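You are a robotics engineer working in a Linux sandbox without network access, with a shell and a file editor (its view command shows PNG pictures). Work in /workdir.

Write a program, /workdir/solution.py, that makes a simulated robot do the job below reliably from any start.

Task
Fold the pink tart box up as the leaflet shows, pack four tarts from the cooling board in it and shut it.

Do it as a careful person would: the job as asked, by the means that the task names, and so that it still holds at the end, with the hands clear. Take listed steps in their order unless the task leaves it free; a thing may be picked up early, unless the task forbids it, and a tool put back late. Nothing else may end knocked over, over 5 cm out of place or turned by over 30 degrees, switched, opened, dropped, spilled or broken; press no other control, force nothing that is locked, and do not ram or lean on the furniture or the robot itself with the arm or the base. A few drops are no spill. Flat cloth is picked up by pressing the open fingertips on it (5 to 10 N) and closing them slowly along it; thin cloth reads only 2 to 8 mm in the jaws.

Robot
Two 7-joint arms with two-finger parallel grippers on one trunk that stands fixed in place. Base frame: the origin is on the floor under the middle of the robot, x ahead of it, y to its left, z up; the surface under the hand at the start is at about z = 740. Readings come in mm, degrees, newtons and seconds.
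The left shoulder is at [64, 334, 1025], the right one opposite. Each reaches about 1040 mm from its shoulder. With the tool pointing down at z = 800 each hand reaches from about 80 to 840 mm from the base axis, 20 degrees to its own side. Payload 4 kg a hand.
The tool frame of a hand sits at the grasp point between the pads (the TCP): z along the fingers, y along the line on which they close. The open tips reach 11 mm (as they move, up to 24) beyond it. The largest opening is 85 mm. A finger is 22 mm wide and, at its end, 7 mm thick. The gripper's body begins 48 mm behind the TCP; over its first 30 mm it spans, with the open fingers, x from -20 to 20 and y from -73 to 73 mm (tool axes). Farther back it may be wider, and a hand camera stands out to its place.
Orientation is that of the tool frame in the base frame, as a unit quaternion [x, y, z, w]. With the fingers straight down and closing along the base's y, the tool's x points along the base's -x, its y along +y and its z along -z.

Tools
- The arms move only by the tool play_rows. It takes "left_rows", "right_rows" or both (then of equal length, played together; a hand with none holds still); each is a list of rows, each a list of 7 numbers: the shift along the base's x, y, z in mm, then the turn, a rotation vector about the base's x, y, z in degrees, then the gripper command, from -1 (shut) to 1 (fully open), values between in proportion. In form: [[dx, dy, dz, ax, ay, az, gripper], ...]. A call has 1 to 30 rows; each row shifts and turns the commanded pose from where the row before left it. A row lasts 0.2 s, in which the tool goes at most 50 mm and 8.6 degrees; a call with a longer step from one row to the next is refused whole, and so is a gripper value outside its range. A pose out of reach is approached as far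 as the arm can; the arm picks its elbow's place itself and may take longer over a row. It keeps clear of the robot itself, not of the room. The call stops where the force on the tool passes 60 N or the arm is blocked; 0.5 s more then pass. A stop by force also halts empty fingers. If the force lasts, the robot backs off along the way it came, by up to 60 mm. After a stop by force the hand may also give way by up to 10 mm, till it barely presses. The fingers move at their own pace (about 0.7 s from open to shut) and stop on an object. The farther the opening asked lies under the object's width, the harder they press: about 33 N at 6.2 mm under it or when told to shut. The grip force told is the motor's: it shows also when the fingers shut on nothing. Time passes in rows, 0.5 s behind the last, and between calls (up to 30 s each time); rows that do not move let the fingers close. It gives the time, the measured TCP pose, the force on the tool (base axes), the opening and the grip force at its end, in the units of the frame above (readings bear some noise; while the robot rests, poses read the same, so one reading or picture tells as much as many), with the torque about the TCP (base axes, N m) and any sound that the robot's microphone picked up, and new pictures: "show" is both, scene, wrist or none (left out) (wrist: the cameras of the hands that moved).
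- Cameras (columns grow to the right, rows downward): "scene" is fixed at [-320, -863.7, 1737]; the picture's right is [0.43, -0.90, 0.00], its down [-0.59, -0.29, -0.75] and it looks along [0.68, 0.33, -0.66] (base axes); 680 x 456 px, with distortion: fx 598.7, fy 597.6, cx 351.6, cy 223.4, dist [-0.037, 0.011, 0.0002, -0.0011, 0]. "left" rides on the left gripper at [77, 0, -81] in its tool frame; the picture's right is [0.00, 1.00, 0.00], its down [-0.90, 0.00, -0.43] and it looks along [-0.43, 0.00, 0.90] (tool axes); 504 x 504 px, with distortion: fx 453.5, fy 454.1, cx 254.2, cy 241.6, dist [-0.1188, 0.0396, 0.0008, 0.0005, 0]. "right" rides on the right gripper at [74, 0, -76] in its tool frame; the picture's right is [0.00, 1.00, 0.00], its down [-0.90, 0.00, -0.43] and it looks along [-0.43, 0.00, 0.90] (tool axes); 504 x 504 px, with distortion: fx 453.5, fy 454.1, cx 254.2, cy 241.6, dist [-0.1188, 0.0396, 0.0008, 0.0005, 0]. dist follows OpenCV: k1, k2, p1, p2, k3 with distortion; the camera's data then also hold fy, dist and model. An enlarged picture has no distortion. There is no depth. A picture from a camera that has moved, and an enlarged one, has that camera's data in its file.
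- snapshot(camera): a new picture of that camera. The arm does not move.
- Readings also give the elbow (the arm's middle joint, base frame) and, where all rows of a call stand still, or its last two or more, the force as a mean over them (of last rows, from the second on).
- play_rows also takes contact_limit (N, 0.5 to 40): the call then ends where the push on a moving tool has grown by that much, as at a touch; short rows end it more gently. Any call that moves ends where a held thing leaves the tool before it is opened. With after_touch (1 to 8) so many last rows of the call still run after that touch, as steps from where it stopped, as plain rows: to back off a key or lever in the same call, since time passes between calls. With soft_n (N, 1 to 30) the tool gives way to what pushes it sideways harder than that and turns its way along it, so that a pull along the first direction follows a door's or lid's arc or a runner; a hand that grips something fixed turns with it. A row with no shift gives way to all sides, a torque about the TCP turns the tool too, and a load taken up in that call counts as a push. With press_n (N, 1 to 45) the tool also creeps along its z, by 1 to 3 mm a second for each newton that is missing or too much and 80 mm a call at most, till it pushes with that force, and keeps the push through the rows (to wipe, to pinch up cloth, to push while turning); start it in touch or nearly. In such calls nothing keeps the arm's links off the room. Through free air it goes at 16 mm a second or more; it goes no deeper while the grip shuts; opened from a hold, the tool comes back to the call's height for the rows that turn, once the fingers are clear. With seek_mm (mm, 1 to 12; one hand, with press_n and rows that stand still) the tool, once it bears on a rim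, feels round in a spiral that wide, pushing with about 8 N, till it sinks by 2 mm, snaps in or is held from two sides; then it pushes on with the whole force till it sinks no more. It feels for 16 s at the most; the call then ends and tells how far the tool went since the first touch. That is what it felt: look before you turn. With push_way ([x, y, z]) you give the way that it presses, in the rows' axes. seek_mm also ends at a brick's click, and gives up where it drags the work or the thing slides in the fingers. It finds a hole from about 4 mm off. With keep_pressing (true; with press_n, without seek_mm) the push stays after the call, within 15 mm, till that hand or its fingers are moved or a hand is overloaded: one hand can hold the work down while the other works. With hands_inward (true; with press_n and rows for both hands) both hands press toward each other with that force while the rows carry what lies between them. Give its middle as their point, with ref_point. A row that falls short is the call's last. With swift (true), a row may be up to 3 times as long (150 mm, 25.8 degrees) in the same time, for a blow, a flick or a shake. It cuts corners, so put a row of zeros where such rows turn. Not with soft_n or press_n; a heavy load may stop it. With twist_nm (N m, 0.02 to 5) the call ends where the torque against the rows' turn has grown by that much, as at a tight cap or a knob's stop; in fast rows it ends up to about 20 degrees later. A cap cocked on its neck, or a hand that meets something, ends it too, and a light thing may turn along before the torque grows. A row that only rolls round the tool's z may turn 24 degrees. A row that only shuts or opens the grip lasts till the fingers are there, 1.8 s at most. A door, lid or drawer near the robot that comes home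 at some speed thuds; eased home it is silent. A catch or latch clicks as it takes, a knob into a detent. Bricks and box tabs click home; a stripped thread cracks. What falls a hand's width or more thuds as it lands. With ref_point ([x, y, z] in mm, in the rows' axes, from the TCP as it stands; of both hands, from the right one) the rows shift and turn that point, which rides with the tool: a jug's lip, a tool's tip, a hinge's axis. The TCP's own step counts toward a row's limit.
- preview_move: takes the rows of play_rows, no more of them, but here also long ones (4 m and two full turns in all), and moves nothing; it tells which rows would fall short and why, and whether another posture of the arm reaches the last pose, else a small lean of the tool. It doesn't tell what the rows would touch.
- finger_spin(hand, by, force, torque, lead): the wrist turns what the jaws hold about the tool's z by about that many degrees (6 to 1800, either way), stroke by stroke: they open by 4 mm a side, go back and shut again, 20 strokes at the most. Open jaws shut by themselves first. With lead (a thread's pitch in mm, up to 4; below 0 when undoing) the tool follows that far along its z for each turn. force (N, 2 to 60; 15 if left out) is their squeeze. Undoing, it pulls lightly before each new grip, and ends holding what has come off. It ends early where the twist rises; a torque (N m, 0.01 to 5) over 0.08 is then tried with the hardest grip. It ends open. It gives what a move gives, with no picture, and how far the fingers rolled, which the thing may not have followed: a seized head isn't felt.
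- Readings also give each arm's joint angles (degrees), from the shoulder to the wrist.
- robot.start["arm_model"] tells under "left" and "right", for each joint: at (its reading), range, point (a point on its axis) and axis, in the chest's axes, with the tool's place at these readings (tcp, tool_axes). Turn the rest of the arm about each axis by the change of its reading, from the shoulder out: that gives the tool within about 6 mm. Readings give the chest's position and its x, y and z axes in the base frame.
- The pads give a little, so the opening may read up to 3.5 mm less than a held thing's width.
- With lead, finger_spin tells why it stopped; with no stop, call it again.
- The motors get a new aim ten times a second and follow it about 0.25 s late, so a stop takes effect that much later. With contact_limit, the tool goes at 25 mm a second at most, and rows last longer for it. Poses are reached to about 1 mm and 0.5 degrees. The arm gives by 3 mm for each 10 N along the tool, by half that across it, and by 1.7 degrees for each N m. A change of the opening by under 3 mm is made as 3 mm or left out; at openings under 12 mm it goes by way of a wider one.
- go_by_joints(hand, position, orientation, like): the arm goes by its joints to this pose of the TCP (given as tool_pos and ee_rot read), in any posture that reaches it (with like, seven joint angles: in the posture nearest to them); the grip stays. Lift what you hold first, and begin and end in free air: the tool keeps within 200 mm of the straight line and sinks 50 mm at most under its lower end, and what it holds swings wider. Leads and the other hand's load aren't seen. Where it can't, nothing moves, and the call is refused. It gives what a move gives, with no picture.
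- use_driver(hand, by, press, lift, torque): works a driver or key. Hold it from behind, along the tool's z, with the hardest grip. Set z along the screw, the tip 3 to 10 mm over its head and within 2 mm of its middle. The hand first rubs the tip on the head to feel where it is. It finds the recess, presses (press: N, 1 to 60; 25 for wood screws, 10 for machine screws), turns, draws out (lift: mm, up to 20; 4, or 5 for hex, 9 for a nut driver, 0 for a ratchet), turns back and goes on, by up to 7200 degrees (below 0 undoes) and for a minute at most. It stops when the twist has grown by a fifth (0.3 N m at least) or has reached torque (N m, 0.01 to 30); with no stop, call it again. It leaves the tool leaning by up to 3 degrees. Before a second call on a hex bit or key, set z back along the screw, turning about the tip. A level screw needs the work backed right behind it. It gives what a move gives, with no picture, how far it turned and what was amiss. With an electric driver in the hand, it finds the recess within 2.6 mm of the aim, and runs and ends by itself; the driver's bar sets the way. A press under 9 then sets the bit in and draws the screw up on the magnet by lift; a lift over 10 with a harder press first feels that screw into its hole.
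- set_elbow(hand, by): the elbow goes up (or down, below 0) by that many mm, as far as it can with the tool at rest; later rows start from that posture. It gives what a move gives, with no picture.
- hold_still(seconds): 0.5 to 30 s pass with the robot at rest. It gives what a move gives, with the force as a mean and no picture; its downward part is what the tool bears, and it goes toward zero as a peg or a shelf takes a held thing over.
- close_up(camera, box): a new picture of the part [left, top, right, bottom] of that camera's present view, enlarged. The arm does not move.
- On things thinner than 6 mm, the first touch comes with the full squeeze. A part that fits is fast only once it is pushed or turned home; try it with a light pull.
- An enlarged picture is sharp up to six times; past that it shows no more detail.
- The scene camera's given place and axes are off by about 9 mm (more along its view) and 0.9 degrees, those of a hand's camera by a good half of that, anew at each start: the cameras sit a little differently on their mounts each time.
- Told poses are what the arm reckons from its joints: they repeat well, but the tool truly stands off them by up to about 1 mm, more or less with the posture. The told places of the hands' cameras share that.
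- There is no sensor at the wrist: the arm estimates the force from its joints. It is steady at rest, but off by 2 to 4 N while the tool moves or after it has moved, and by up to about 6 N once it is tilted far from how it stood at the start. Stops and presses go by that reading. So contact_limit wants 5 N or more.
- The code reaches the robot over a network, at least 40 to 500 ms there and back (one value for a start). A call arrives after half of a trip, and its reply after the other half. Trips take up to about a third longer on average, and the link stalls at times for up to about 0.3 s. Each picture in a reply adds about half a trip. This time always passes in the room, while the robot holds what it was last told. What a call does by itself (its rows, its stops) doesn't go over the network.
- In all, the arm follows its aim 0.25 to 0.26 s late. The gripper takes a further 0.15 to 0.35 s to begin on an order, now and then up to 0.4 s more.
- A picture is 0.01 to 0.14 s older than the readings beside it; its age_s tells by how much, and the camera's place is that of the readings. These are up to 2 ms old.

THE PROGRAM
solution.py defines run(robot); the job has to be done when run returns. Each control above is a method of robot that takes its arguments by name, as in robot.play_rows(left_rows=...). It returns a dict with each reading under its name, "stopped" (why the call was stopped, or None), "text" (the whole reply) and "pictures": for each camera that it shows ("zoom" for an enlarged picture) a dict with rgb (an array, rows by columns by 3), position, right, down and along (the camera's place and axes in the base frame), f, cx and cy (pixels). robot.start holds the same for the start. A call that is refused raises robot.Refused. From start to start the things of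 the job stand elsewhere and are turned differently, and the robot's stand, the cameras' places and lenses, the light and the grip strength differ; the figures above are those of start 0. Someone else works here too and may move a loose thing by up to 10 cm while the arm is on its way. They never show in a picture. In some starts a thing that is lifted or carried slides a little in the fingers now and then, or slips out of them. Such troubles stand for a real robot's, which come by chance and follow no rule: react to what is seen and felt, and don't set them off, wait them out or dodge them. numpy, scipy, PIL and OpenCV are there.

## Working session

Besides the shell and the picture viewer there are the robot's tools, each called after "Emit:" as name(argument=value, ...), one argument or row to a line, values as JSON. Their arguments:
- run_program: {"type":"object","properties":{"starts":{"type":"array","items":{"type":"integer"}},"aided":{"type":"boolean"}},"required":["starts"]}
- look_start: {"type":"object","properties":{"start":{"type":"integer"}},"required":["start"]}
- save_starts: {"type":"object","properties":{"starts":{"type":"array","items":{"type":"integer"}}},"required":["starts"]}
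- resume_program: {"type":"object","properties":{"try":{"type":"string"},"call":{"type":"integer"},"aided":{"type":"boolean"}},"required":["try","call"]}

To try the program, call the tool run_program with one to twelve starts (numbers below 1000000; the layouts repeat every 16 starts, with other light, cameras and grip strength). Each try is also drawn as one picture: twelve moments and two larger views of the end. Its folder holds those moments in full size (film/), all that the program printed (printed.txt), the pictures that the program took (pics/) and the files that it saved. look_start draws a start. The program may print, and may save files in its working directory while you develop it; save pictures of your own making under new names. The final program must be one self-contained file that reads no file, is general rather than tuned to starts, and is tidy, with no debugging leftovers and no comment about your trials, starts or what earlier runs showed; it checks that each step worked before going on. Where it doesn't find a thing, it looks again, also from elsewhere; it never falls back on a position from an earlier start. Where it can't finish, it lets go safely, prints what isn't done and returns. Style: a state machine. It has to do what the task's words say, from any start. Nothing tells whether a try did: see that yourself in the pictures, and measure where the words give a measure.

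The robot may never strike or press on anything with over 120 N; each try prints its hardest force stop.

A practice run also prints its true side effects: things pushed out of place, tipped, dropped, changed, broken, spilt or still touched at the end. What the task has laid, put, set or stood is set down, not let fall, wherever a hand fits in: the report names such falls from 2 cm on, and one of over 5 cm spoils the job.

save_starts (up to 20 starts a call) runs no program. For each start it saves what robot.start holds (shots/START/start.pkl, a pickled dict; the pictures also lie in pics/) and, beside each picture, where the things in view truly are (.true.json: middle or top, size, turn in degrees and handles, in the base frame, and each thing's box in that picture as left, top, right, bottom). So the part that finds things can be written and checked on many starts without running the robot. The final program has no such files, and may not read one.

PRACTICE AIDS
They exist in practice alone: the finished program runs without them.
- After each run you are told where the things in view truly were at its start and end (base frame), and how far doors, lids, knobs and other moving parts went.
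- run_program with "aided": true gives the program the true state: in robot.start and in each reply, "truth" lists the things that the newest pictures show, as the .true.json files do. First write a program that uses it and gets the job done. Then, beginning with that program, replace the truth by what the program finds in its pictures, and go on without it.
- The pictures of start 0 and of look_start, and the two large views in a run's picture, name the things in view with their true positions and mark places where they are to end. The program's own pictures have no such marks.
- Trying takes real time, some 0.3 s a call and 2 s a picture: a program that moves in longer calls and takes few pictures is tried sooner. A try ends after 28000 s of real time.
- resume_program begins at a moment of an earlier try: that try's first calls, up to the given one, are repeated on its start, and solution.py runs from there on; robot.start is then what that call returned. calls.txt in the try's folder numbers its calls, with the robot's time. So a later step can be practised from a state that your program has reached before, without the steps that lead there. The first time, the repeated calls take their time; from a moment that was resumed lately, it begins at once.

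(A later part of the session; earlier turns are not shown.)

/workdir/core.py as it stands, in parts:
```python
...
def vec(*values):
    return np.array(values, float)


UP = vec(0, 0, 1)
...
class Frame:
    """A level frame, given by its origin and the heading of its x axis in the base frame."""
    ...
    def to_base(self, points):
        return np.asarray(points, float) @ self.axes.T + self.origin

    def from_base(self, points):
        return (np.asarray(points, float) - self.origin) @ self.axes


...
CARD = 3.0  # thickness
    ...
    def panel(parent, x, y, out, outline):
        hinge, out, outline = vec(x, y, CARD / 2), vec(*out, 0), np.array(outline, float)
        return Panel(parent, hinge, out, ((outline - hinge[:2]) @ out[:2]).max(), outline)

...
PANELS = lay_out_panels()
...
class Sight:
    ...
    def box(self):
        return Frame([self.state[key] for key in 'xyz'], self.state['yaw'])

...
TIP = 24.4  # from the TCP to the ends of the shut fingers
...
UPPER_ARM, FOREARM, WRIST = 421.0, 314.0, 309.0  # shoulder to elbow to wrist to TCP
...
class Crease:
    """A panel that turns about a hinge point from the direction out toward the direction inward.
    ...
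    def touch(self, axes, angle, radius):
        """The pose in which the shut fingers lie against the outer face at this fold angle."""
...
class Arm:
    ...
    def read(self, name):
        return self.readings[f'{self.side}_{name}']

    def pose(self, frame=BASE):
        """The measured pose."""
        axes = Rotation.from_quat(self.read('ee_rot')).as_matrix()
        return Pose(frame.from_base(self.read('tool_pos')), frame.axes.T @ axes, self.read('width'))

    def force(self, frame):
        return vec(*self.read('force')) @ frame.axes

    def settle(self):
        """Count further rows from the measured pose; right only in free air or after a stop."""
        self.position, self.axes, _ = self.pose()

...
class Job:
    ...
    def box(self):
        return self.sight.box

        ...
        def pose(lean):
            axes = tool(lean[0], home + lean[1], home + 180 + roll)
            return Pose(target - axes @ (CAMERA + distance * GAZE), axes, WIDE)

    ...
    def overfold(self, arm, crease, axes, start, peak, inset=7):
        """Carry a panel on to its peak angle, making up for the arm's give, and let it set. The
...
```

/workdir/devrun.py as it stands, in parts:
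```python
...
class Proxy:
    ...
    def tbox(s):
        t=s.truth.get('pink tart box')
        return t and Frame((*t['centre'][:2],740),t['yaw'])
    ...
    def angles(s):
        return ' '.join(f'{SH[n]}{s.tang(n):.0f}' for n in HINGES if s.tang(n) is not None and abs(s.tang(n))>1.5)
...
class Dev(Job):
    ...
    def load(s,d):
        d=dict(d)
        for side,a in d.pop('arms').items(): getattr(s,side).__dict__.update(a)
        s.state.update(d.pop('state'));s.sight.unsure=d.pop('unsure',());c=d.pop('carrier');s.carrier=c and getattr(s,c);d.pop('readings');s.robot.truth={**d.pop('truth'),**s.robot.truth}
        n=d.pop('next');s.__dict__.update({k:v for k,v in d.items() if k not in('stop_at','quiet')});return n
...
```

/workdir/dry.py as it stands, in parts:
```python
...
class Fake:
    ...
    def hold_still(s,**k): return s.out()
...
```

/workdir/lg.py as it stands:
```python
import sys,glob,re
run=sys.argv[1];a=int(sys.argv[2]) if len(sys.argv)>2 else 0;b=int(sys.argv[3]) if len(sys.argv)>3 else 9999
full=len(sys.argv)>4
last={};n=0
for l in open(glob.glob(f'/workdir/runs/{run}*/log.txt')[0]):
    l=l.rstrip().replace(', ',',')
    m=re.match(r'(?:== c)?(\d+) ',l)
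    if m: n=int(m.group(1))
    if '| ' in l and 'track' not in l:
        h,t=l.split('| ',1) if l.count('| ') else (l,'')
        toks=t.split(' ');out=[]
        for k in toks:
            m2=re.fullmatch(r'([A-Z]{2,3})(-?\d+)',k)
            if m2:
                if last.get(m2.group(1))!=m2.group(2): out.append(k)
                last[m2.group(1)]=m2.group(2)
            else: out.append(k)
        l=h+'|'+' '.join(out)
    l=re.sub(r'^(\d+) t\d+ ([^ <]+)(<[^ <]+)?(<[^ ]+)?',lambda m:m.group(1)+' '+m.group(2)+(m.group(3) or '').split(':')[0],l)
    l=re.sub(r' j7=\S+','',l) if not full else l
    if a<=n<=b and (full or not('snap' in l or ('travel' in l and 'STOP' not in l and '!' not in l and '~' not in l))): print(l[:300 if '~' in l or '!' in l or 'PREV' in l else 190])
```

Emit:
run_program(
  starts=[245,232],
  aided=true,
)

```text
start 245: the program ran to its end; ended at 156 s after 84 calls; force stops 0; side effects: tart box is still touched; picture: runs/103_start245/film.png
truly, at the start (base frame, mm): pink tart box middle [600.0, -334.0, 741.0], turned 124.0 degrees; tart middle [875.0, -315.0, 759.0], turned 29.0 degrees; pink tart box inside top [599.0, -335.0, 743.0], turned 124.0 degrees; tart middle [834.0, -242.0, 759.0], turned 66.0 degrees; tart middle [794.0, -170.0, 759.0], turned 103.0 degrees; tart middle [753.0, -98.0, 759.0], turned 140.0 degrees; pink tart box left lid wing middle [480.0, -522.0, 741.0], turned to 0.0 degrees (shut 90.0, open 0.0); pink tart box left back ear middle [570.0, -473.0, 741.0], turned to 0.0 degrees (shut 90.0, open 0.0); pink tart box lid middle [433.0, -447.0, 741.0], turned to 0.0 degrees (shut 90.0, open 0.0); pink tart box back wall middle [514.0, -392.0, 741.0], turned to -0.0 degrees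 (shut 90.0, open 0.0); pink tart box lid flap middle [356.0, -499.0, 741.0], turned to 0.0 degrees (shut 90.0, open 0.0); tart box leaflet middle [741.0, -587.0, 873.0], turned -142.0 degrees; crate end middle [322.0, -696.0, 810.0], turned -135.0 degrees; pink tart box right lid wing middle [381.0, -375.0, 741.0], turned to 0.0 degrees (shut 90.0, open 0.0); pink tart box left side middle [655.0, -416.0, 741.0], turned to 0.0 degrees (shut 90.0, open 0.0); pink tart box right back ear middle [460.0, -311.0, 741.0], turned to 0.0 degrees (shut 90.0, open 0.0)
truly, at the end (base frame, mm): pink tart box middle [524.0, -244.0, 741.0], turned 135.0 degrees; tart middle [875.0, -315.0, 759.0], turned 29.0 degrees; pink tart box inside top [523.0, -245.0, 743.0], turned 135.0 degrees; tart middle [834.0, -242.0, 759.0], turned 66.0 degrees; tart middle [794.0, -170.0, 759.0], turned 103.0 degrees; tart middle [753.0, -98.0, 759.0], turned 140.0 degrees; pink tart box left side middle [594.0, -313.0, 742.0], turned to 0.2 degrees (shut 90.0, open 0.0); pink tart box back wall middle [452.0, -317.0, 741.0], turned to 0.3 degrees (shut 90.0, open 0.0); pink tart box right side middle [470.0, -190.0, 763.0], turned to 89.7 degrees (shut 90.0, open 0.0); pink tart box left back ear middle [522.0, -386.0, 742.0], turned to 0.1 degrees (shut 90.0, open 0.0); pink tart box front wall middle [597.0, -170.0, 741.0], turned to 0.0 degrees (shut 90.0, open 0.0); pink tart box right back ear middle [391.0, -252.0, 763.0], turned to -30.2 degrees (shut 90.0, open 0.0); pink tart box wall top middle [614.0, -153.0, 742.0], turned to -0.0 degrees (shut 90.0, open 0.0); pink tart box left front ear middle [668.0, -238.0, 742.0], turned to 0.0 degrees (shut 90.0, open 0.0); pink tart box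 right front ear middle [531.0, -108.0, 763.0], turned to -30.2 degrees (shut 90.0, open 0.0); pink tart box inner wall middle [632.0, -135.0, 742.0], turned to -0.0 degrees (shut 90.0, open 0.0)
truly, parts that move: pink tart box left lid wing turns from 90 (shut) to 0 (open) degrees: 0 at the start, 0 to 0 on the way, -0 at the end; pink tart box left back ear turns from 90 (shut) to 0 (open) degrees: 0 at the start, 0 to 0.1 on the way, 0.1 at the end; pink tart box lid turns from 90 (shut) to 0 (open) degrees: 0 at the start, 0 to 0 on the way, 0 at the end; pink tart box back wall turns from 90 (shut) to 0 (open) degrees: -0 at the start, -0 to 0.3 on the way, 0.3 at the end; pink tart box lid flap turns from 90 (shut) to 0 (open) degrees: 0 at the start, 0 to 0 on the way, 0 at the end; pink tart box right lid wing turns from 90 (shut) to 0 (open) degrees: 0 at the start, -0.1 to 0 on the way, -0.1 at the end; pink tart box left side turns from 90 (shut) to 0 (open) degrees: 0 at the start, -0.1 to 0.2 on the way, 0.2 at the end; pink tart box right back ear turns from 90 (shut) to 0 (open) degrees: 0 at the start, -63.2 to 0 on the way, -30.2 at the end
end c84 t155 real 73s err[-1.0, 0.1, 1.0] -0.5 RBE-34/-30 | RS90 RBE-30 RFE-30

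start 232: the program ran to its end; ended at 202 s after 112 calls; force stops 0; side effects: tart box is still touched; picture: runs/103_start232/film.png
truly, at the start (base frame, mm): pink tart box middle [576.0, -472.0, 741.0], turned 136.0 degrees; tart middle [826.0, -357.0, 759.0], turned 78.0 degrees; pink tart box inside top [574.0, -474.0, 743.0], turned 136.0 degrees; tart middle [881.0, -419.0, 759.0], turned 41.0 degrees; tart middle [772.0, -294.0, 759.0], turned 115.0 degrees; tart middle [717.0, -232.0, 759.0], turned 152.0 degrees; pink tart box right back ear middle [434.0, -478.0, 741.0], turned to 0.0 degrees (shut 90.0, open 0.0); pink tart box right lid wing middle [370.0, -558.0, 741.0], turned to 0.0 degrees (shut 90.0, open 0.0); pink tart box back wall middle [504.0, -547.0, 741.0], turned to -0.0 degrees (shut 90.0, open 0.0); pink tart box right side middle [505.0, -404.0, 741.0], turned to 0.0 degrees (shut 90.0, open 0.0); pink tart box lid middle [436.0, -617.0, 741.0], turned to 0.0 degrees (shut 90.0, open 0.0); crate end middle [287.0, -731.0, 810.0], turned -135.0 degrees; pink tart box lid flap middle [371.0, -685.0, 741.0], turned to 0.0 degrees (shut 90.0, open 0.0); pink tart box left lid wing middle [498.0, -681.0, 741.0], turned to 0.0 degrees (shut 90.0, open 0.0); pink tart box left back ear middle [575.0, -614.0, 741.0], turned to 0.0 degrees (shut 90.0, open 0.0); pink tart box right front ear middle [578.0, -328.0, 741.0], turned to -0.0 degrees (shut 90.0, open 0.0)
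truly, at the end (base frame, mm): pink tart box middle [471.0, -302.0, 741.0], turned 134.0 degrees; tart middle [826.0, -357.0, 759.0], turned 78.0 degrees; pink tart box inside top [469.0, -303.0, 743.0], turned 134.0 degrees; tart middle [881.0, -419.0, 759.0], turned 41.0 degrees; tart middle [772.0, -294.0, 759.0], turned 115.0 degrees; tart middle [717.0, -232.0, 759.0], turned 152.0 degrees; pink tart box left side middle [538.0, -373.0, 742.0], turned to 0.2 degrees (shut 90.0, open 0.0); pink tart box back wall middle [396.0, -373.0, 741.0], turned to 0.3 degrees (shut 90.0, open 0.0); pink tart box right side middle [418.0, -247.0, 763.0], turned to 90.4 degrees (shut 90.0, open 0.0); pink tart box left back ear middle [464.0, -444.0, 742.0], turned to 0.2 degrees (shut 90.0, open 0.0); pink tart box front wall middle [545.0, -231.0, 742.0], turned to 0.3 degrees (shut 90.0, open 0.0); pink tart box right back ear middle [338.0, -306.0, 763.0], turned to -30.9 degrees (shut 90.0, open 0.0); pink tart box left front ear middle [615.0, -300.0, 742.0], turned to 0.0 degrees (shut 90.0, open 0.0); pink tart box wall top middle [563.0, -214.0, 742.0], turned to -0.0 degrees (shut 90.0, open 0.0); pink tart box right front ear middle [482.0, -167.0, 763.0], turned to -30.9 degrees (shut 90.0, open 0.0); pink tart box inner wall middle [581.0, -197.0, 742.0], turned to 0.0 degrees (shut 90.0, open 0.0)
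truly, parts that move: pink tart box right back ear turns from 90 (shut) to 0 (open) degrees: 0 at the start, -63 to 0 on the way, -30.9 at the end; pink tart box right lid wing turns from 90 (shut) to 0 (open) degrees: 0 at the start, 0 to 0 on the way, 0 at the end; pink tart box back wall turns from 90 (shut) to 0 (open) degrees: -0 at the start, -0 to 0.3 on the way, 0.3 at the end; pink tart box right side turns from 90 (shut) to 0 (open) degrees: 0 at the start, 0 to 155.8 on the way, 90.4 at the end; pink tart box lid turns from 90 (shut) to 0 (open) degrees: 0 at the start, 0 to 0 on the way, 0 at the end; pink tart box lid flap turns from 90 (shut) to 0 (open) degrees: 0 at the start, 0 to 0 on the way, -0 at the end; pink tart box left lid wing turns from 90 (shut) to 0 (open) degrees: 0 at the start, 0 to 0 on the way, 0 at the end; pink tart box left back ear turns from 90 (shut) to 0 (open) degrees: 0 at the start, 0 to 0.2 on the way, 0.2 at the end
end c112 t202 real 89s err[0.3, 1.6, 0.4] 0.3 RBE-36/-31 | RS90 RBE-31 RFE-31
```

```bash
cd /workdir && cat > solution.py <<'E'
import sys;sys.path.insert(0,'/workdir')
from core import *
def run(robot):
    r=robot.start
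    print(r.get('stopped'))
    s=robot.snapshot(camera='scene')
    q=robot.hold_still(seconds=0.5)
    t={x['name']:x for x in s['truth']}
    b=t['pink tart box'];B=Frame((*b['centre'][:2],740),b['yaw']);print(b['centre'],b['yaw'],{k[14:]:v.get('now') for k,v in t.items() if abs(v.get('now') or 0)>1})
    for rr in (r,q):
      for h in('left','right'):
        if h+'_tool_pos' not in rr: continue
        p=vec(*rr[h+'_tool_pos']);R=Rotation.from_quat(rr[h+'_ee_rot']).as_matrix()
        print(h,'tip',np.round(B.from_base(p+R[:,2]*TIP),1),'F',np.round(vec(*rr[h+'_force'])@B.axes,1),'T',rr[h+'_torque'],'wrist',np.round(B.from_base(p-R[:,2]*WRIST)),'elbow',np.round(B.from_base(rr[h+'_elbow'])),rr[h+'_joint angles'])
run_=run
E
python lg.py 103_start245 60 84 full | head -40
```

```text
60 travel:774<approach R7 tip[-65.3,19.5,212.5] F[-0.3,-1.3,-0.2] w85.2g0.1 j7=18/30/24/84/-13/69/-36,el648 |box[-0.5,0.0] -0.0
61 look:1113<hold snap right |box[-0.5,0.0] -0.0
   track True 0.2s err[-0.7,0.1,1.0] -0.1  | est
63 travel:774<approach R4 tip[-13.8,20.5,95.1] F[-0.0,-1.0,0.4] w0.0g33.2 j7=16/37/19/94/-20/58/-32,el621 |box[-0.7,0.1] -0.1
64 touches:732<press_down R2 tip[-14.2,20.1,7.0] F[-0.5,-1.1,-0.6] w0.0g33.1 j7=14/45/16/97/-24/47/-28,el579 |box[-0.7,0.1] -0.1
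65 press_down:1238<hold R6 tip[-14.7,19.4,4.0] F[4.5,6.8,33.8] w0.0g33.0 j7=14/46/16/98/-24/46/-28,el578 |box[-0.7,0.1] -0.1
66 press_down:1240<hold R3 tip[-14.8,19.3,3.9] F[2.8,3.3,34.7] w0.0g33.4 j7=14/45/16/98/-24/45/-28,el580 |box[-0.7,0.1] -0.1
68 travel:774<approach L4 tip[123.9,-21.0,193.4] F[-1.3,-1.1,2.8] w85.2g0.1 j7=58/26/5/115/-48/-7/39,el662 |box[-0.7,0.1] -0.1
69 look:1113<fold_right_side snap left |box[-0.7,0.1] -0.1
   track True 1.3s err[-0.4,0.1,1.0] -0.0  | est
71 travel:774<approach L4 tip[157.2,-10.1,66.1] F[-0.7,-0.6,2.7] w0.0g34.8 j7=52/44/-9/130/-21/-45/11,el589 |box[-0.4,0.1] -0.0
72 lift_from_below:1299<fold L2 tip[147.7,-10.0,-10.8] F[-1.6,-0.7,1.8] w0.0g34.9 j7=51/57/-9/126/-17/-55/8,el513 |box[-0.4,0.1] -0.0
73 touches:732<lift_from_below L1 tip[116.8,-10.2,-23.7] F[1.0,1.0,2.3] w0.0g34.7 j7=51/59/-8/120/-17/-51/9,el501 |box[-0.4,0.1] -0.0
74 overfold:1256<lift_from_below L22 tip[41.4,-10.6,30.8] F[15.8,0.3,11.4] w0.0g33.0 j7=51/53/-5/107/-20/-31/14,el540 |box[-1.9,0.2] -0.0 RS143 RBE-17 RFE-17
75 overfold:1259<lift_from_below L3 tip[37.1,-10.6,28.3] F[16.1,-0.9,14.7] w0.0g32.6 j7=51/53/-5/107/-20/-31/14,el536 |box[-4.0,-0.5] -1.0 RS149 RBE-35 RFE-35
76 overfold:1259<lift_from_below L3 tip[33.4,-10.5,26.4] F[9.8,-1.2,9.0] w0.0g32.5 j7=51/54/-5/106/-20/-31/14,el533 |box[-4.0,-0.5] -1.0 RS155 RBE-58 RFE-58
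77 overfold:1259<lift_from_below L3 tip[32.4,-10.3,26.2] F[7.5,-1.3,7.8] w0.0g33.3 j7=51/54/-5/106/-20/-32/14,el533 |box[-4.0,-0.5] -1.0 RS156 RBE-63 RFE-63
78 overfold:1259<lift_from_below L3 tip[33.3,-10.3,27.8] F[4.0,0.4,5.8] w0.0g33.2 j7=51/54/-5/106/-20/-32/14,el534 |box[-4.0,-0.5] -1.0 RS153 RBE-57 RFE-57
79 wait:656<overfold L0 tip[33.3,-10.4,27.9] F[4.2,0.3,5.7] w0.0g32.9 j7=51/54/-5/106/-20/-32/14,el534 R0 tip[-17.9,18.8,3.7] F[-1.8,1.6,32.7] w0.0g32.4 j7=14/45/16/98/-24/44/-28,el580 |box[
80 overfold:1262<lift_from_below L6 tip[113.3,-10.4,80.3] F[-1.8,-1.0,2.0] w0.0g34.7 j7=52/43/-6/122/-21/-36/13,el595 |box[-4.0,-0.5] -1.0 RS90 RBE-30 RFE-30
81 rise:819<look L2 tip[112.9,-9.9,113.8] F[-1.6,0.3,2.1] w0.0g34.8 j7=53/38/-5/121/-24/-30/15,el619 |box[-4.0,-0.5] -1.0
83 travel:774<approach L3 tip[124.5,-19.6,194.3] F[-0.9,-0.4,1.8] w85.2g0.0 j7=61/26/8/115/-37/-6/27,el663 |box[-4.0,-0.5] -1.0
84 look:1113<working_on snap left |box[-4.0,-0.5] -1.0
   track True 3.8s err[-1.0,0.1,1.0] -0.5 RBE-34/-30 | est RS90 RBE-34 RFE-29
== c84 t155 fold_left_side err[-1.0,0.1,1.0] -0.5 RBE-34/-30 edge 40,42 |
```

Emit:
resume_program(
  try="102_start245",
  call=74,
  aided=true,
)

```text
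start 245: the program ran to its end; ended at 136 s after 2 calls; force stops 0; side effects: tart box is still touched; picture: runs/104_start245/film.png
truly, at the start (base frame, mm): pink tart box middle [600.0, -334.0, 741.0], turned 124.0 degrees; tart middle [875.0, -315.0, 759.0], turned 29.0 degrees; pink tart box inside top [599.0, -335.0, 743.0], turned 124.0 degrees; tart middle [834.0, -242.0, 759.0], turned 66.0 degrees; tart middle [794.0, -170.0, 759.0], turned 103.0 degrees; tart middle [753.0, -98.0, 759.0], turned 140.0 degrees; pink tart box left lid wing middle [480.0, -522.0, 741.0], turned to 0.0 degrees (shut 90.0, open 0.0); pink tart box left back ear middle [570.0, -473.0, 741.0], turned to 0.0 degrees (shut 90.0, open 0.0); pink tart box lid middle [433.0, -447.0, 741.0], turned to 0.0 degrees (shut 90.0, open 0.0); pink tart box back wall middle [514.0, -392.0, 741.0], turned to -0.0 degrees (shut 90.0, open 0.0); pink tart box lid flap middle [356.0, -499.0, 741.0], turned to 0.0 degrees (shut 90.0, open 0.0); tart box leaflet middle [741.0, -587.0, 873.0], turned -142.0 degrees; crate end middle [322.0, -696.0, 810.0], turned -135.0 degrees; pink tart box right lid wing middle [381.0, -375.0, 741.0], turned to 0.0 degrees (shut 90.0, open 0.0); pink tart box left side middle [655.0, -416.0, 741.0], turned to 0.0 degrees (shut 90.0, open 0.0); pink tart box right back ear middle [460.0, -311.0, 741.0], turned to 0.0 degrees (shut 90.0, open 0.0)
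truly, at the end (base frame, mm): pink tart box middle [521.0, -241.0, 741.0], turned 136.0 degrees; tart middle [875.0, -315.0, 759.0], turned 29.0 degrees; pink tart box inside top [520.0, -242.0, 743.0], turned 136.0 degrees; tart middle [834.0, -242.0, 759.0], turned 66.0 degrees; tart middle [794.0, -170.0, 759.0], turned 103.0 degrees; tart middle [753.0, -98.0, 759.0], turned 140.0 degrees; pink tart box right side middle [451.0, -173.0, 741.0], turned to 0.0 degrees (shut 90.0, open 0.0); pink tart box left side middle [591.0, -310.0, 742.0], turned to 0.2 degrees (shut 90.0, open 0.0); pink tart box back wall middle [449.0, -315.0, 741.0], turned to 0.2 degrees (shut 90.0, open 0.0); pink tart box right front ear middle [525.0, -97.0, 742.0], turned to 0.0 degrees (shut 90.0, open 0.0); pink tart box left back ear middle [519.0, -383.0, 742.0], turned to 0.1 degrees (shut 90.0, open 0.0); pink tart box right back ear middle [379.0, -246.0, 741.0], turned to 0.0 degrees (shut 90.0, open 0.0); pink tart box front wall middle [593.0, -167.0, 741.0], turned to 0.0 degrees (shut 90.0, open 0.0); pink tart box wall top middle [611.0, -149.0, 742.0], turned to 0.0 degrees (shut 90.0, open 0.0); pink tart box left front ear middle [665.0, -234.0, 742.0], turned to 0.0 degrees (shut 90.0, open 0.0); pink tart box inner wall middle [628.0, -132.0, 742.0], turned to 0.0 degrees (shut 90.0, open 0.0)
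truly, parts that move: pink tart box left lid wing turns from 90 (shut) to 0 (open) degrees: 0 at the start, 0 to 0 on the way, -0 at the end; pink tart box left back ear turns from 90 (shut) to 0 (open) degrees: 0 at the start, 0 to 0.1 on the way, 0.1 at the end; pink tart box lid turns from 90 (shut) to 0 (open) degrees: 0 at the start, 0 to 0 on the way, 0 at the end; pink tart box back wall turns from 90 (shut) to 0 (open) degrees: -0 at the start, -0 to 0.2 on the way, 0.2 at the end; pink tart box lid flap turns from 90 (shut) to 0 (open) degrees: 0 at the start, 0 to 0 on the way, 0 at the end; pink tart box right lid wing turns from 90 (shut) to 0 (open) degrees: 0 at the start, -0.1 to 0 on the way, -0.1 at the end; pink tart box left side turns from 90 (shut) to 0 (open) degrees: 0 at the start, -0.1 to 0.2 on the way, 0.2 at the end; pink tart box right back ear turns from 90 (shut) to 0 (open) degrees: 0 at the start, 0 to 0 on the way, 0 at the end
None
[521.0, -241.0, 741.0] 136.0 {}
left tip [116.4 -12.1 -25.1] F [-0.2 -0.8  2.4] T [-0.24, 0.01, -0.21] wrist [372. -12. 189.] elbow [370. -49. 501.] [51.4, 59.2, -6.5, 120.1, -15.6, -50.5, 7.5]
right tip [-13.2  20.1   3. ] F [ 2.4  3.  32.6] T [-0.26, 0.19, 0.2] wrist [-55.  23. 334.] elbow [116. 124. 578.] [16.4, 45.6, 19.7, 98.7, -27.8, 45.8, -24.8]
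left tip [116.5 -11.1 -24.8] F [ 0.8 -0.9  3.1] T [-0.29, -0.06, -0.19] wrist [372. -10. 189.] elbow [370. -49. 501.] [51.6, 59.1, -6.6, 120.1, -15.7, -50.5, 7.5]
right tip [-13.2  20.1   3. ] F [ 2.2  3.  32.7] T [-0.26, 0.19, 0.2] wrist [-55.  23. 334.] elbow [116. 124. 578.] [16.4, 45.6, 19.7, 98.7, -27.8, 45.8, -24.8]
```

Emit:
resume_program(
  try="102_start245",
  call=75,
  aided=true,
)

```text
start 245: the program ran to its end; ended at 141 s after 2 calls; force stops 1, the hardest at 60 N; side effects: tart box is still touched; tart box right side is still touched; picture: runs/105_start245/film.png
truly, at the start (base frame, mm): pink tart box middle [600.0, -334.0, 741.0], turned 124.0 degrees; tart middle [875.0, -315.0, 759.0], turned 29.0 degrees; pink tart box inside top [599.0, -335.0, 743.0], turned 124.0 degrees; tart middle [834.0, -242.0, 759.0], turned 66.0 degrees; tart middle [794.0, -170.0, 759.0], turned 103.0 degrees; tart middle [753.0, -98.0, 759.0], turned 140.0 degrees; pink tart box left lid wing middle [480.0, -522.0, 741.0], turned to 0.0 degrees (shut 90.0, open 0.0); pink tart box left back ear middle [570.0, -473.0, 741.0], turned to 0.0 degrees (shut 90.0, open 0.0); pink tart box lid middle [433.0, -447.0, 741.0], turned to 0.0 degrees (shut 90.0, open 0.0); pink tart box back wall middle [514.0, -392.0, 741.0], turned to -0.0 degrees (shut 90.0, open 0.0); pink tart box lid flap middle [356.0, -499.0, 741.0], turned to 0.0 degrees (shut 90.0, open 0.0); tart box leaflet middle [741.0, -587.0, 873.0], turned -142.0 degrees; crate end middle [322.0, -696.0, 810.0], turned -135.0 degrees; pink tart box right lid wing middle [381.0, -375.0, 741.0], turned to 0.0 degrees (shut 90.0, open 0.0); pink tart box left side middle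 [655.0, -416.0, 741.0], turned to 0.0 degrees (shut 90.0, open 0.0); pink tart box right back ear middle [460.0, -311.0, 741.0], turned to 0.0 degrees (shut 90.0, open 0.0)
truly, at the end (base frame, mm): pink tart box middle [527.0, -248.0, 741.0], turned 134.0 degrees; tart middle [875.0, -315.0, 759.0], turned 29.0 degrees; pink tart box inside top [526.0, -249.0, 743.0], turned 134.0 degrees; tart middle [834.0, -242.0, 759.0], turned 66.0 degrees; tart middle [794.0, -170.0, 759.0], turned 103.0 degrees; tart middle [753.0, -98.0, 759.0], turned 140.0 degrees; pink tart box right side middle [483.0, -202.0, 759.0], turned to 127.2 degrees (shut 90.0, open 0.0); pink tart box back wall middle [453.0, -320.0, 741.0], turned to 0.0 degrees (shut 90.0, open 0.0); pink tart box left side middle [596.0, -318.0, 742.0], turned to 0.3 degrees (shut 90.0, open 0.0); pink tart box right front ear middle [558.0, -129.0, 759.0], turned to -0.3 degrees (shut 90.0, open 0.0); pink tart box right back ear middle [409.0, -274.0, 759.0], turned to -0.3 degrees (shut 90.0, open 0.0); pink tart box left back ear middle [522.0, -389.0, 742.0], turned to 0.1 degrees (shut 90.0, open 0.0); pink tart box front wall middle [601.0, -176.0, 742.0], turned to 0.2 degrees (shut 90.0, open 0.0); pink tart box wall top middle [619.0, -158.0, 742.0], turned to 0.0 degrees (shut 90.0, open 0.0); pink tart box left front ear middle [671.0, -244.0, 742.0], turned to 0.3 degrees (shut 90.0, open 0.0); pink tart box inner wall middle [636.0, -141.0, 742.0], turned to 0.0 degrees (shut 90.0, open 0.0)
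truly, parts that move: pink tart box left lid wing turns from 90 (shut) to 0 (open) degrees: 0 at the start, 0 to 0 on the way, 0 at the end; pink tart box left back ear turns from 90 (shut) to 0 (open) degrees: 0 at the start, 0 to 0.1 on the way, 0.1 at the end; pink tart box lid turns from 90 (shut) to 0 (open) degrees: 0 at the start, 0 to 0 on the way, 0 at the end; pink tart box back wall turns from 90 (shut) to 0 (open) degrees: -0 at the start, -0 to 0.2 on the way, 0 at the end; pink tart box lid flap turns from 90 (shut) to 0 (open) degrees: 0 at the start, 0 to 0 on the way, 0 at the end; pink tart box right lid wing turns from 90 (shut) to 0 (open) degrees: 0 at the start, 0 to 0 on the way, 0 at the end; pink tart box left side turns from 90 (shut) to 0 (open) degrees: 0 at the start, 0 to 0.3 on the way, 0.3 at the end; pink tart box right back ear turns from 90 (shut) to 0 (open) degrees: 0 at the start, -0.3 to 0 on the way, -0.3 at the end
stopped in row 22 (right hand): the force on the tool passed its limit at 60 N (the readings are from after the stop); the commanded pose is now the measured one
[527.0, -248.0, 741.0] 134.0 {'right side': 127.2}
left tip [51.3 -9.6 36.7] F [ 1.1 -0.2  4.8] T [-0.09, -0.2, -0.11] wrist [309.  -0. 249.] elbow [410. -38. 544.] [51.7, 52.0, -4.0, 108.4, -18.8, -32.2, 12.1]
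right tip [-6.1 19.4  3.7] F [0.1 0.7 3. ] T [-0.11, 0.19, -0.03] wrist [-47.  21. 335.] elbow [120. 129. 578.] [16.4, 45.5, 19.8, 98.8, -27.7, 45.8, -24.9]
left tip [51.4 -9.7 36.4] F [ 0.9 -0.1  4.8] T [-0.08, -0.2, -0.11] wrist [309.  -0. 248.] elbow [410. -38. 544.] [51.7, 52.1, -4.0, 108.5, -18.7, -32.3, 12.0]
right tip [-6.2 19.4  3.6] F [-0.   0.8  3.4] T [-0.08, 0.2, -0.03] wrist [-47.  22. 334.] elbow [120. 129. 578.] [16.4, 45.5, 19.8, 98.7, -27.7, 45.7, -24.9]
```

```bash
cd /workdir && ls runs/103_start245/state_* && cat > x_side.py <<'E'
import sys;sys.path.insert(0,'/workdir')
import devrun,pickle,glob
from core import *
def go(robot,dx=0,dz=0,split=0,step=10):
    f=sorted(glob.glob('/workdir/runs/103_start245/state_*.pkl'))[-2]
    d=pickle.load(open(f,'rb'));p=devrun.Proxy(robot,74,d['readings']);j=devrun.Dev(p);j.load(d);p.job=j
    for a in(j.left,j.right): a.settle();a.opening=0
    j.right.holding=(-25,20)
    arm=j.left;panel=PANELS['right side'];crease=Crease((76.4,-10,CARD/2),panel.out,UP,panel.length)
    j.state['yaw']=135.6
    axes=arm.pose(j.box).axes
    under=crease.touch(axes,-10,panel.length-8)
    o=j.box.to_base(arm.pose(j.box).position-under.position+(dx,0,0));print('origin',o,j.state['z'])
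    j.state['x'],j.state['y']=o[:2];j.state['z']+=dz
    inner=arm.move
    def move(frame,way,step=45,**k):
        parts=[way] if not split or len(way)<8 else [way[:-6]]+[[w] for w in way[-6:]]
        for w in parts:
            try: inner(frame,w,step,**k)
            finally:
                B=j.box;T=p.tbox()
                print(len(w),'L',np.round(arm.force(B),0),'R',np.round(j.right.force(B),0),'Rpos',np.round(j.right.pose(B).position,1),'box',np.round(B.from_base(T.origin)[:2],1),p.angles())
    arm.move=move
    try: j.overfold(arm,crease,axes,-10,155)
    except Failure as e: print(str(e)[:90])
E
cat > solution.py <<'E'
import sys;sys.path.insert(0,'/workdir');import x_side
def run(robot): x_side.go(robot)
E
```

```text
runs/103_start245/state_0000.pkl
runs/103_start245/state_0002.pkl
runs/103_start245/state_0028.pkl
runs/103_start245/state_0044.pkl
runs/103_start245/state_0058.pkl
runs/103_start245/state_0084.pkl
```

Emit:
resume_program(
  try="102_start245",
  call=74,
  aided=true,
)

```text
start 245: the program ran to its end; ended at 150 s after 7 calls; force stops 0; side effects: tart box is still touched; picture: runs/106_start245/film.png
truly, at the start (base frame, mm): pink tart box middle [600.0, -334.0, 741.0], turned 124.0 degrees; tart middle [875.0, -315.0, 759.0], turned 29.0 degrees; pink tart box inside top [599.0, -335.0, 743.0], turned 124.0 degrees; tart middle [834.0, -242.0, 759.0], turned 66.0 degrees; tart middle [794.0, -170.0, 759.0], turned 103.0 degrees; tart middle [753.0, -98.0, 759.0], turned 140.0 degrees; pink tart box left lid wing middle [480.0, -522.0, 741.0], turned to 0.0 degrees (shut 90.0, open 0.0); pink tart box left back ear middle [570.0, -473.0, 741.0], turned to 0.0 degrees (shut 90.0, open 0.0);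 pink tart box lid middle [433.0, -447.0, 741.0], turned to 0.0 degrees (shut 90.0, open 0.0); pink tart box back wall middle [514.0, -392.0, 741.0], turned to -0.0 degrees (shut 90.0, open 0.0); pink tart box lid flap middle [356.0, -499.0, 741.0], turned to 0.0 degrees (shut 90.0, open 0.0); tart box leaflet middle [741.0, -587.0, 873.0], turned -142.0 degrees; crate end middle [322.0, -696.0, 810.0], turned -135.0 degrees; pink tart box right lid wing middle [381.0, -375.0, 741.0], turned to 0.0 degrees (shut 90.0, open 0.0); pink tart box left side middle [655.0, -416.0, 741.0], turned to 0.0 degrees (shut 90.0, open 0.0); pink tart box right back ear middle [460.0, -311.0, 741.0], turned to 0.0 degrees (shut 90.0, open 0.0)
truly, at the end (base frame, mm): pink tart box middle [524.0, -243.0, 741.0], turned 135.0 degrees; tart middle [875.0, -315.0, 759.0], turned 29.0 degrees; pink tart box inside top [523.0, -244.0, 743.0], turned 135.0 degrees; tart middle [834.0, -242.0, 759.0], turned 66.0 degrees; tart middle [794.0, -170.0, 759.0], turned 103.0 degrees; tart middle [753.0, -98.0, 759.0], turned 140.0 degrees; pink tart box back wall middle [451.0, -316.0, 741.0], turned to 0.2 degrees (shut 90.0, open 0.0); pink tart box left side middle [594.0, -312.0, 742.0], turned to 0.2 degrees (shut 90.0, open 0.0); pink tart box right side middle [470.0, -189.0, 763.0], turned to 90.9 degrees (shut 90.0, open 0.0); pink tart box left back ear middle [521.0, -385.0, 742.0], turned to 0.1 degrees (shut 90.0, open 0.0); pink tart box right front ear middle [531.0, -108.0, 763.0], turned to -32.2 degrees (shut 90.0, open 0.0); pink tart box front wall middle [597.0, -170.0, 741.0], turned to 0.0 degrees (shut 90.0, open 0.0); pink tart box right back ear middle [391.0,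 -250.0, 763.0], turned to -32.2 degrees (shut 90.0, open 0.0); pink tart box wall top middle [614.0, -152.0, 742.0], turned to 0.0 degrees (shut 90.0, open 0.0); pink tart box left front ear middle [668.0, -238.0, 742.0], turned to 0.0 degrees (shut 90.0, open 0.0); pink tart box inner wall middle [632.0, -135.0, 742.0], turned to 0.0 degrees (shut 90.0, open 0.0)
truly, parts that move: pink tart box left lid wing turns from 90 (shut) to 0 (open) degrees: 0 at the start, 0 to 0 on the way, 0 at the end; pink tart box left back ear turns from 90 (shut) to 0 (open) degrees: 0 at the start, 0 to 0.1 on the way, 0.1 at the end; pink tart box lid turns from 90 (shut) to 0 (open) degrees: 0 at the start, 0 to 0 on the way, 0 at the end; pink tart box back wall turns from 90 (shut) to 0 (open) degrees: -0 at the start, -0 to 0.2 on the way, 0.2 at the end; pink tart box lid flap turns from 90 (shut) to 0 (open) degrees: 0 at the start, 0 to 0 on the way, 0 at the end; pink tart box right lid wing turns from 90 (shut) to 0 (open) degrees: 0 at the start, 0 to 0 on the way, 0 at the end; pink tart box left side turns from 90 (shut) to 0 (open) degrees: 0 at the start, 0 to 0.2 on the way, 0.2 at the end; pink tart box right back ear turns from 90 (shut) to 0 (open) degrees: 0 at the start, -64.6 to 0 on the way, -32.2 at the end
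origin [ 521.98 -240.2   738.93] 739.0425541811925
22 L [16. -1. 12.] R [-0.  3. 33.] Rpos [-18.   21.5  28.1] box [-2.   0.6] RS143 RBE-17 RFE-17
3 L [18. -1. 14.] R [-2.  3. 32.] Rpos [-19.   21.4  28. ] box [-3.4  0.6] RS149 RBE-36 RFE-36
3 L [ 9.  1. 10.] R [-2.  3. 33.] Rpos [-19.2  21.4  28. ] box [-3.4  0.6] RS156 RBE-61 RFE-61
3 L [7. 1. 8.] R [-2.  3. 33.] Rpos [-19.2  21.4  28. ] box [-3.4  0.6] RS156 RBE-65 RFE-65
3 L [5. 1. 6.] R [-2.  3. 33.] Rpos [-19.2  21.3  28. ] box [-3.4  0.6] RS155 RBE-61 RFE-61
5 L [ 0. -0.  2.] R [-2.  3. 33.] Rpos [-19.2  21.3  28. ] box [-3.4  0.6] RS91 RBE-32 RFE-32
```

```bash
cd /workdir && echo 0 > cnt.txt && cat > solution.py <<'E'
import sys;sys.path.insert(0,'/workdir');import x_side
def run(robot):
    n=int(open('/workdir/cnt.txt').read());open('/workdir/cnt.txt','w').write(str(n+1))
    k=[dict(dx=-2),dict(dz=-2),dict(dx=2),dict(dx=-1,dz=1.5)][n%4];print(k)
    x_side.go(robot,**k)
E
```

```text
(no output)
```

Emit:
resume_program(
  try="102_start245",
  call=74,
  aided=true,
)

```text
start 245: the program ran to its end; ended at 150 s after 7 calls; force stops 0; side effects: tart box is still touched; picture: runs/107_start245/film.png
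truly, at the start (base frame, mm): pink tart box middle [600.0, -334.0, 741.0], turned 124.0 degrees; tart middle [875.0, -315.0, 759.0], turned 29.0 degrees; pink tart box inside top [599.0, -335.0, 743.0], turned 124.0 degrees; tart middle [834.0, -242.0, 759.0], turned 66.0 degrees; tart middle [794.0, -170.0, 759.0], turned 103.0 degrees; tart middle [753.0, -98.0, 759.0], turned 140.0 degrees; pink tart box left lid wing middle [480.0, -522.0, 741.0], turned to 0.0 degrees (shut 90.0, open 0.0); pink tart box left back ear middle [570.0, -473.0, 741.0], turned to 0.0 degrees (shut 90.0, open 0.0); pink tart box lid middle [433.0, -447.0, 741.0], turned to 0.0 degrees (shut 90.0, open 0.0); pink tart box back wall middle [514.0, -392.0, 741.0], turned to -0.0 degrees (shut 90.0, open 0.0); pink tart box lid flap middle [356.0, -499.0, 741.0], turned to 0.0 degrees (shut 90.0, open 0.0); tart box leaflet middle [741.0, -587.0, 873.0], turned -142.0 degrees; crate end middle [322.0, -696.0, 810.0], turned -135.0 degrees; pink tart box right lid wing middle [381.0, -375.0, 741.0], turned to 0.0 degrees (shut 90.0, open 0.0); pink tart box left side middle [655.0, -416.0, 741.0], turned to 0.0 degrees (shut 90.0, open 0.0); pink tart box right back ear middle [460.0, -311.0, 741.0], turned to 0.0 degrees (shut 90.0, open 0.0)
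truly, at the end (base frame, mm): pink tart box middle [525.0, -244.0, 741.0], turned 135.0 degrees; tart middle [875.0, -315.0, 759.0], turned 29.0 degrees; pink tart box inside top [523.0, -245.0, 743.0], turned 135.0 degrees; tart middle [834.0, -242.0, 759.0], turned 66.0 degrees; tart middle [794.0, -170.0, 759.0], turned 103.0 degrees; tart middle [753.0, -98.0, 759.0], turned 140.0 degrees; pink tart box back wall middle [451.0, -316.0, 742.0], turned to 0.4 degrees (shut 90.0, open 0.0); pink tart box left side middle [594.0, -313.0, 742.0], turned to 0.3 degrees (shut 90.0, open 0.0); pink tart box right side middle [471.0, -190.0, 763.0], turned to 91.6 degrees (shut 90.0, open 0.0); pink tart box left back ear middle [521.0, -385.0, 742.0], turned to 0.2 degrees (shut 90.0, open 0.0); pink tart box right front ear middle [532.0, -108.0, 763.0], turned to -34.1 degrees (shut 90.0, open 0.0); pink tart box front wall middle [598.0, -171.0, 742.0], turned to 0.4 degrees (shut 90.0, open 0.0); pink tart box right back ear middle [392.0, -249.0, 763.0], turned to -34.1 degrees (shut 90.0, open 0.0); pink tart box wall top middle [615.0, -153.0, 742.0], turned to 0.0 degrees (shut 90.0, open 0.0); pink tart box left front ear middle [668.0, -239.0, 742.0], turned to 0.0 degrees (shut 90.0, open 0.0); pink tart box inner wall middle [633.0, -136.0, 742.0], turned to 0.0 degrees (shut 90.0, open 0.0)
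truly, parts that move: pink tart box left lid wing turns from 90 (shut) to 0 (open) degrees: 0 at the start, 0 to 0 on the way, 0 at the end; pink tart box left back ear turns from 90 (shut) to 0 (open) degrees: 0 at the start, 0 to 0.2 on the way, 0.2 at the end; pink tart box lid turns from 90 (shut) to 0 (open) degrees: 0 at the start, 0 to 0 on the way, 0 at the end; pink tart box back wall turns from 90 (shut) to 0 (open) degrees: -0 at the start, -0 to 0.4 on the way, 0.4 at the end; pink tart box lid flap turns from 90 (shut) to 0 (open) degrees: 0 at the start, 0 to 0 on the way, 0 at the end; pink tart box right lid wing turns from 90 (shut) to 0 (open) degrees: 0 at the start, 0 to 0 on the way, 0 at the end; pink tart box left side turns from 90 (shut) to 0 (open) degrees: 0 at the start, 0 to 0.3 on the way, 0.3 at the end; pink tart box right back ear turns from 90 (shut) to 0 (open) degrees: 0 at the start, -64.7 to 0 on the way, -34.1 at the end
{'dx': -2}
origin [ 523.41 -241.6   738.93] 739.0425541811925
22 L [16. -1. 12.] R [-0.  3. 33.] Rpos [-16.   21.2  28.1] box [-0.7  1.3] RS144 RBE-18 RFE-19
3 L [16. -1. 13.] R [-2.  2. 33.] Rpos [-17.   21.4  28. ] box [-1.4  0.6] RS151 RBE-42 RFE-42
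3 L [9. 0. 8.] R [-2.  2. 33.] Rpos [-17.1  21.3  28. ] box [-2.1  1.3] RS157 RBE-65 RFE-65
3 L [6. 0. 7.] R [-2.  2. 33.] Rpos [-17.1  21.3  28. ] box [-2.1  1.3] RS156 RBE-65 RFE-65
3 L [6. 1. 6.] R [-2.  2. 33.] Rpos [-17.1  21.3  28. ] box [-2.1  1.3] RS156 RBE-64 RFE-64
5 L [-0.  1.  2.] R [-2.  2. 33.] Rpos [-17.2  21.3  28. ] box [-2.8  0.6] RS92 RBE-34 RFE-34
```

Emit:
resume_program(
  try="102_start245",
  call=74,
  aided=true,
)

```text
start 245: the program ran to its end; ended at 150 s after 7 calls; force stops 0; side effects: tart box is still touched; picture: runs/108_start245/film.png
truly, at the start (base frame, mm): pink tart box middle [600.0, -334.0, 741.0], turned 124.0 degrees; tart middle [875.0, -315.0, 759.0], turned 29.0 degrees; pink tart box inside top [599.0, -335.0, 743.0], turned 124.0 degrees; tart middle [834.0, -242.0, 759.0], turned 66.0 degrees; tart middle [794.0, -170.0, 759.0], turned 103.0 degrees; tart middle [753.0, -98.0, 759.0], turned 140.0 degrees; pink tart box left lid wing middle [480.0, -522.0, 741.0], turned to 0.0 degrees (shut 90.0, open 0.0); pink tart box left back ear middle [570.0, -473.0, 741.0], turned to 0.0 degrees (shut 90.0, open 0.0); pink tart box lid middle [433.0, -447.0, 741.0], turned to 0.0 degrees (shut 90.0, open 0.0); pink tart box back wall middle [514.0, -392.0, 741.0], turned to -0.0 degrees (shut 90.0, open 0.0); pink tart box lid flap middle [356.0, -499.0, 741.0], turned to 0.0 degrees (shut 90.0, open 0.0); tart box leaflet middle [741.0, -587.0, 873.0], turned -142.0 degrees; crate end middle [322.0, -696.0, 810.0], turned -135.0 degrees; pink tart box right lid wing middle [381.0, -375.0, 741.0], turned to 0.0 degrees (shut 90.0, open 0.0); pink tart box left side middle [655.0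, -416.0, 741.0], turned to 0.0 degrees (shut 90.0, open 0.0); pink tart box right back ear middle [460.0, -311.0, 741.0], turned to 0.0 degrees (shut 90.0, open 0.0)
truly, at the end (base frame, mm): pink tart box middle [525.0, -244.0, 741.0], turned 135.0 degrees; tart middle [875.0, -315.0, 759.0], turned 29.0 degrees; pink tart box inside top [524.0, -245.0, 743.0], turned 135.0 degrees; tart middle [834.0, -242.0, 759.0], turned 66.0 degrees; tart middle [794.0, -170.0, 759.0], turned 103.0 degrees; tart middle [753.0, -98.0, 759.0], turned 140.0 degrees; pink tart box back wall middle [452.0, -317.0, 742.0], turned to 0.3 degrees (shut 90.0, open 0.0); pink tart box left side middle [594.0, -314.0, 742.0], turned to 0.2 degrees (shut 90.0, open 0.0); pink tart box right side middle [472.0, -190.0, 763.0], turned to 92.0 degrees (shut 90.0, open 0.0); pink tart box left back ear middle [521.0, -386.0, 742.0], turned to 0.2 degrees (shut 90.0, open 0.0); pink tart box right front ear middle [532.0, -109.0, 764.0], turned to -35.8 degrees (shut 90.0, open 0.0); pink tart box front wall middle [599.0, -171.0, 742.0], turned to 0.2 degrees (shut 90.0, open 0.0); pink tart box right back ear middle [392.0, -249.0, 763.0], turned to -35.8 degrees (shut 90.0, open 0.0); pink tart box wall top middle [616.0, -154.0, 742.0], turned to 0.0 degrees (shut 90.0, open 0.0); pink tart box left front ear middle [669.0, -240.0, 742.0], turned to 0.0 degrees (shut 90.0, open 0.0); pink tart box inner wall middle [634.0, -137.0, 742.0], turned to 0.0 degrees (shut 90.0, open 0.0)
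truly, parts that move: pink tart box left lid wing turns from 90 (shut) to 0 (open) degrees: 0 at the start, 0 to 0 on the way, 0 at the end; pink tart box left back ear turns from 90 (shut) to 0 (open) degrees: 0 at the start, 0 to 0.2 on the way, 0.2 at the end; pink tart box lid turns from 90 (shut) to 0 (open) degrees: 0 at the start, 0 to 0 on the way, 0 at the end; pink tart box back wall turns from 90 (shut) to 0 (open) degrees: -0 at the start, -0 to 0.3 on the way, 0.3 at the end; pink tart box lid flap turns from 90 (shut) to 0 (open) degrees: 0 at the start, 0 to 0 on the way, 0 at the end; pink tart box right lid wing turns from 90 (shut) to 0 (open) degrees: 0 at the start, 0 to 0 on the way, 0 at the end; pink tart box left side turns from 90 (shut) to 0 (open) degrees: 0 at the start, 0 to 0.2 on the way, 0.2 at the end; pink tart box right back ear turns from 90 (shut) to 0 (open) degrees: 0 at the start, -68.3 to 0 on the way, -35.8 at the end
{'dz': -2}
origin [ 521.98 -240.2   738.93] 739.0425541811925
22 L [17. -0. 13.] R [-0.  3. 33.] Rpos [-18.4  21.3  30.1] box [-2.7  1.3] RS143 RBE-17 RFE-17
3 L [19. -1. 16.] R [-3.  2. 32.] Rpos [-20.2  21.4  30. ] box [-4.8  0.6] RS150 RBE-39 RFE-39
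3 L [10.  0. 10.] R [-3.  2. 32.] Rpos [-20.2  21.3  30. ] box [-4.8  0.6] RS157 RBE-67 RFE-67
3 L [8. 0. 9.] R [-3.  2. 33.] Rpos [-20.2  21.3  30. ] box [-4.8  0.6] RS158 RBE-68 RFE-68
3 L [6. 0. 8.] R [-3.  2. 33.] Rpos [-20.3  21.3  30. ] box [-4.8  0.6] RS156 RBE-66 RFE-66
5 L [-1.  0.  3.] R [-3.  3. 33.] Rpos [-20.3  21.3  30. ] box [-4.8  0.6] RS92 RBE-36 RFE-36
```

Emit:
resume_program(
  try="102_start245",
  call=74,
  aided=true,
)

```text
start 245: the program ran to its end; ended at 150 s after 7 calls; force stops 0; side effects: tart box is still touched; picture: runs/109_start245/film.png
truly, at the start (base frame, mm): pink tart box middle [600.0, -334.0, 741.0], turned 124.0 degrees; tart middle [875.0, -315.0, 759.0], turned 29.0 degrees; pink tart box inside top [599.0, -335.0, 743.0], turned 124.0 degrees; tart middle [834.0, -242.0, 759.0], turned 66.0 degrees; tart middle [794.0, -170.0, 759.0], turned 103.0 degrees; tart middle [753.0, -98.0, 759.0], turned 140.0 degrees; pink tart box left lid wing middle [480.0, -522.0, 741.0], turned to 0.0 degrees (shut 90.0, open 0.0); pink tart box left back ear middle [570.0, -473.0, 741.0], turned to 0.0 degrees (shut 90.0, open 0.0); pink tart box lid middle [433.0, -447.0, 741.0], turned to 0.0 degrees (shut 90.0, open 0.0); pink tart box back wall middle [514.0, -392.0, 741.0], turned to -0.0 degrees (shut 90.0, open 0.0); pink tart box lid flap middle [356.0, -499.0, 741.0], turned to 0.0 degrees (shut 90.0, open 0.0); tart box leaflet middle [741.0, -587.0, 873.0], turned -142.0 degrees; crate end middle [322.0, -696.0, 810.0], turned -135.0 degrees; pink tart box right lid wing middle [381.0, -375.0, 741.0], turned to 0.0 degrees (shut 90.0, open 0.0); pink tart box left side middle [655.0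, -416.0, 741.0], turned to 0.0 degrees (shut 90.0, open 0.0); pink tart box right back ear middle [460.0, -311.0, 741.0], turned to 0.0 degrees (shut 90.0, open 0.0)
truly, at the end (base frame, mm): pink tart box middle [523.0, -243.0, 741.0], turned 135.0 degrees; tart middle [875.0, -315.0, 759.0], turned 29.0 degrees; pink tart box inside top [522.0, -244.0, 743.0], turned 135.0 degrees; tart middle [834.0, -242.0, 759.0], turned 66.0 degrees; tart middle [794.0, -170.0, 759.0], turned 103.0 degrees; tart middle [753.0, -98.0, 759.0], turned 140.0 degrees; pink tart box back wall middle [451.0, -316.0, 741.0], turned to 0.2 degrees (shut 90.0, open 0.0); pink tart box left side middle [593.0, -312.0, 742.0], turned to 0.2 degrees (shut 90.0, open 0.0); pink tart box right side middle [469.0, -189.0, 763.0], turned to 90.8 degrees (shut 90.0, open 0.0); pink tart box left back ear middle [521.0, -384.0, 742.0], turned to 0.1 degrees (shut 90.0, open 0.0); pink tart box right front ear middle [531.0, -107.0, 763.0], turned to -31.3 degrees (shut 90.0, open 0.0); pink tart box front wall middle [596.0, -169.0, 741.0], turned to 0.0 degrees (shut 90.0, open 0.0); pink tart box right back ear middle [390.0, -250.0, 763.0], turned to -31.3 degrees (shut 90.0, open 0.0); pink tart box wall top middle [614.0, -152.0, 742.0], turned to 0.0 degrees (shut 90.0, open 0.0); pink tart box left front ear middle [667.0, -237.0, 742.0], turned to 0.0 degrees (shut 90.0, open 0.0); pink tart box inner wall middle [631.0, -134.0, 742.0], turned to 0.0 degrees (shut 90.0, open 0.0)
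truly, parts that move: pink tart box left lid wing turns from 90 (shut) to 0 (open) degrees: 0 at the start, 0 to 0 on the way, 0 at the end; pink tart box left back ear turns from 90 (shut) to 0 (open) degrees: 0 at the start, 0 to 0.1 on the way, 0.1 at the end; pink tart box lid turns from 90 (shut) to 0 (open) degrees: 0 at the start, 0 to 0 on the way, 0 at the end; pink tart box back wall turns from 90 (shut) to 0 (open) degrees: -0 at the start, -0 to 0.3 on the way, 0.2 at the end; pink tart box lid flap turns from 90 (shut) to 0 (open) degrees: 0 at the start, 0 to 0 on the way, 0 at the end; pink tart box right lid wing turns from 90 (shut) to 0 (open) degrees: 0 at the start, 0 to 0 on the way, 0 at the end; pink tart box left side turns from 90 (shut) to 0 (open) degrees: 0 at the start, 0 to 0.2 on the way, 0.2 at the end; pink tart box right back ear turns from 90 (shut) to 0 (open) degrees: 0 at the start, -60.3 to 0 on the way, -31.3 at the end
{'dx': 2}
origin [ 520.55 -238.8   738.93] 739.0425541811925
22 L [15. -0. 11.] R [ 1.  3. 33.] Rpos [-19.2  21.5  28.1] box [-3.3  1.3] RS142 RBE-15 RFE-15
3 L [18. -1. 13.] R [-1.  3. 33.] Rpos [-20.2  21.4  28. ] box [-4.   0.6] RS148 RBE-31 RFE-31
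3 L [12.  0. 12.] R [-1.  3. 33.] Rpos [-20.4  21.3  28. ] box [-4.7  1.3] RS153 RBE-52 RFE-52
3 L [7. 0. 9.] R [-1.  3. 33.] Rpos [-20.5  21.4  28. ] box [-4.7  1.3] RS155 RBE-60 RFE-60
3 L [6. 1. 8.] R [-1.  3. 33.] Rpos [-20.5  21.3  28. ] box [-4.7  1.3] RS154 RBE-59 RFE-59
5 L [-0.  0.  2.] R [-1.  3. 33.] Rpos [-20.6  21.3  28. ] box [-4.7  1.3] RS91 RBE-31 RFE-31
```

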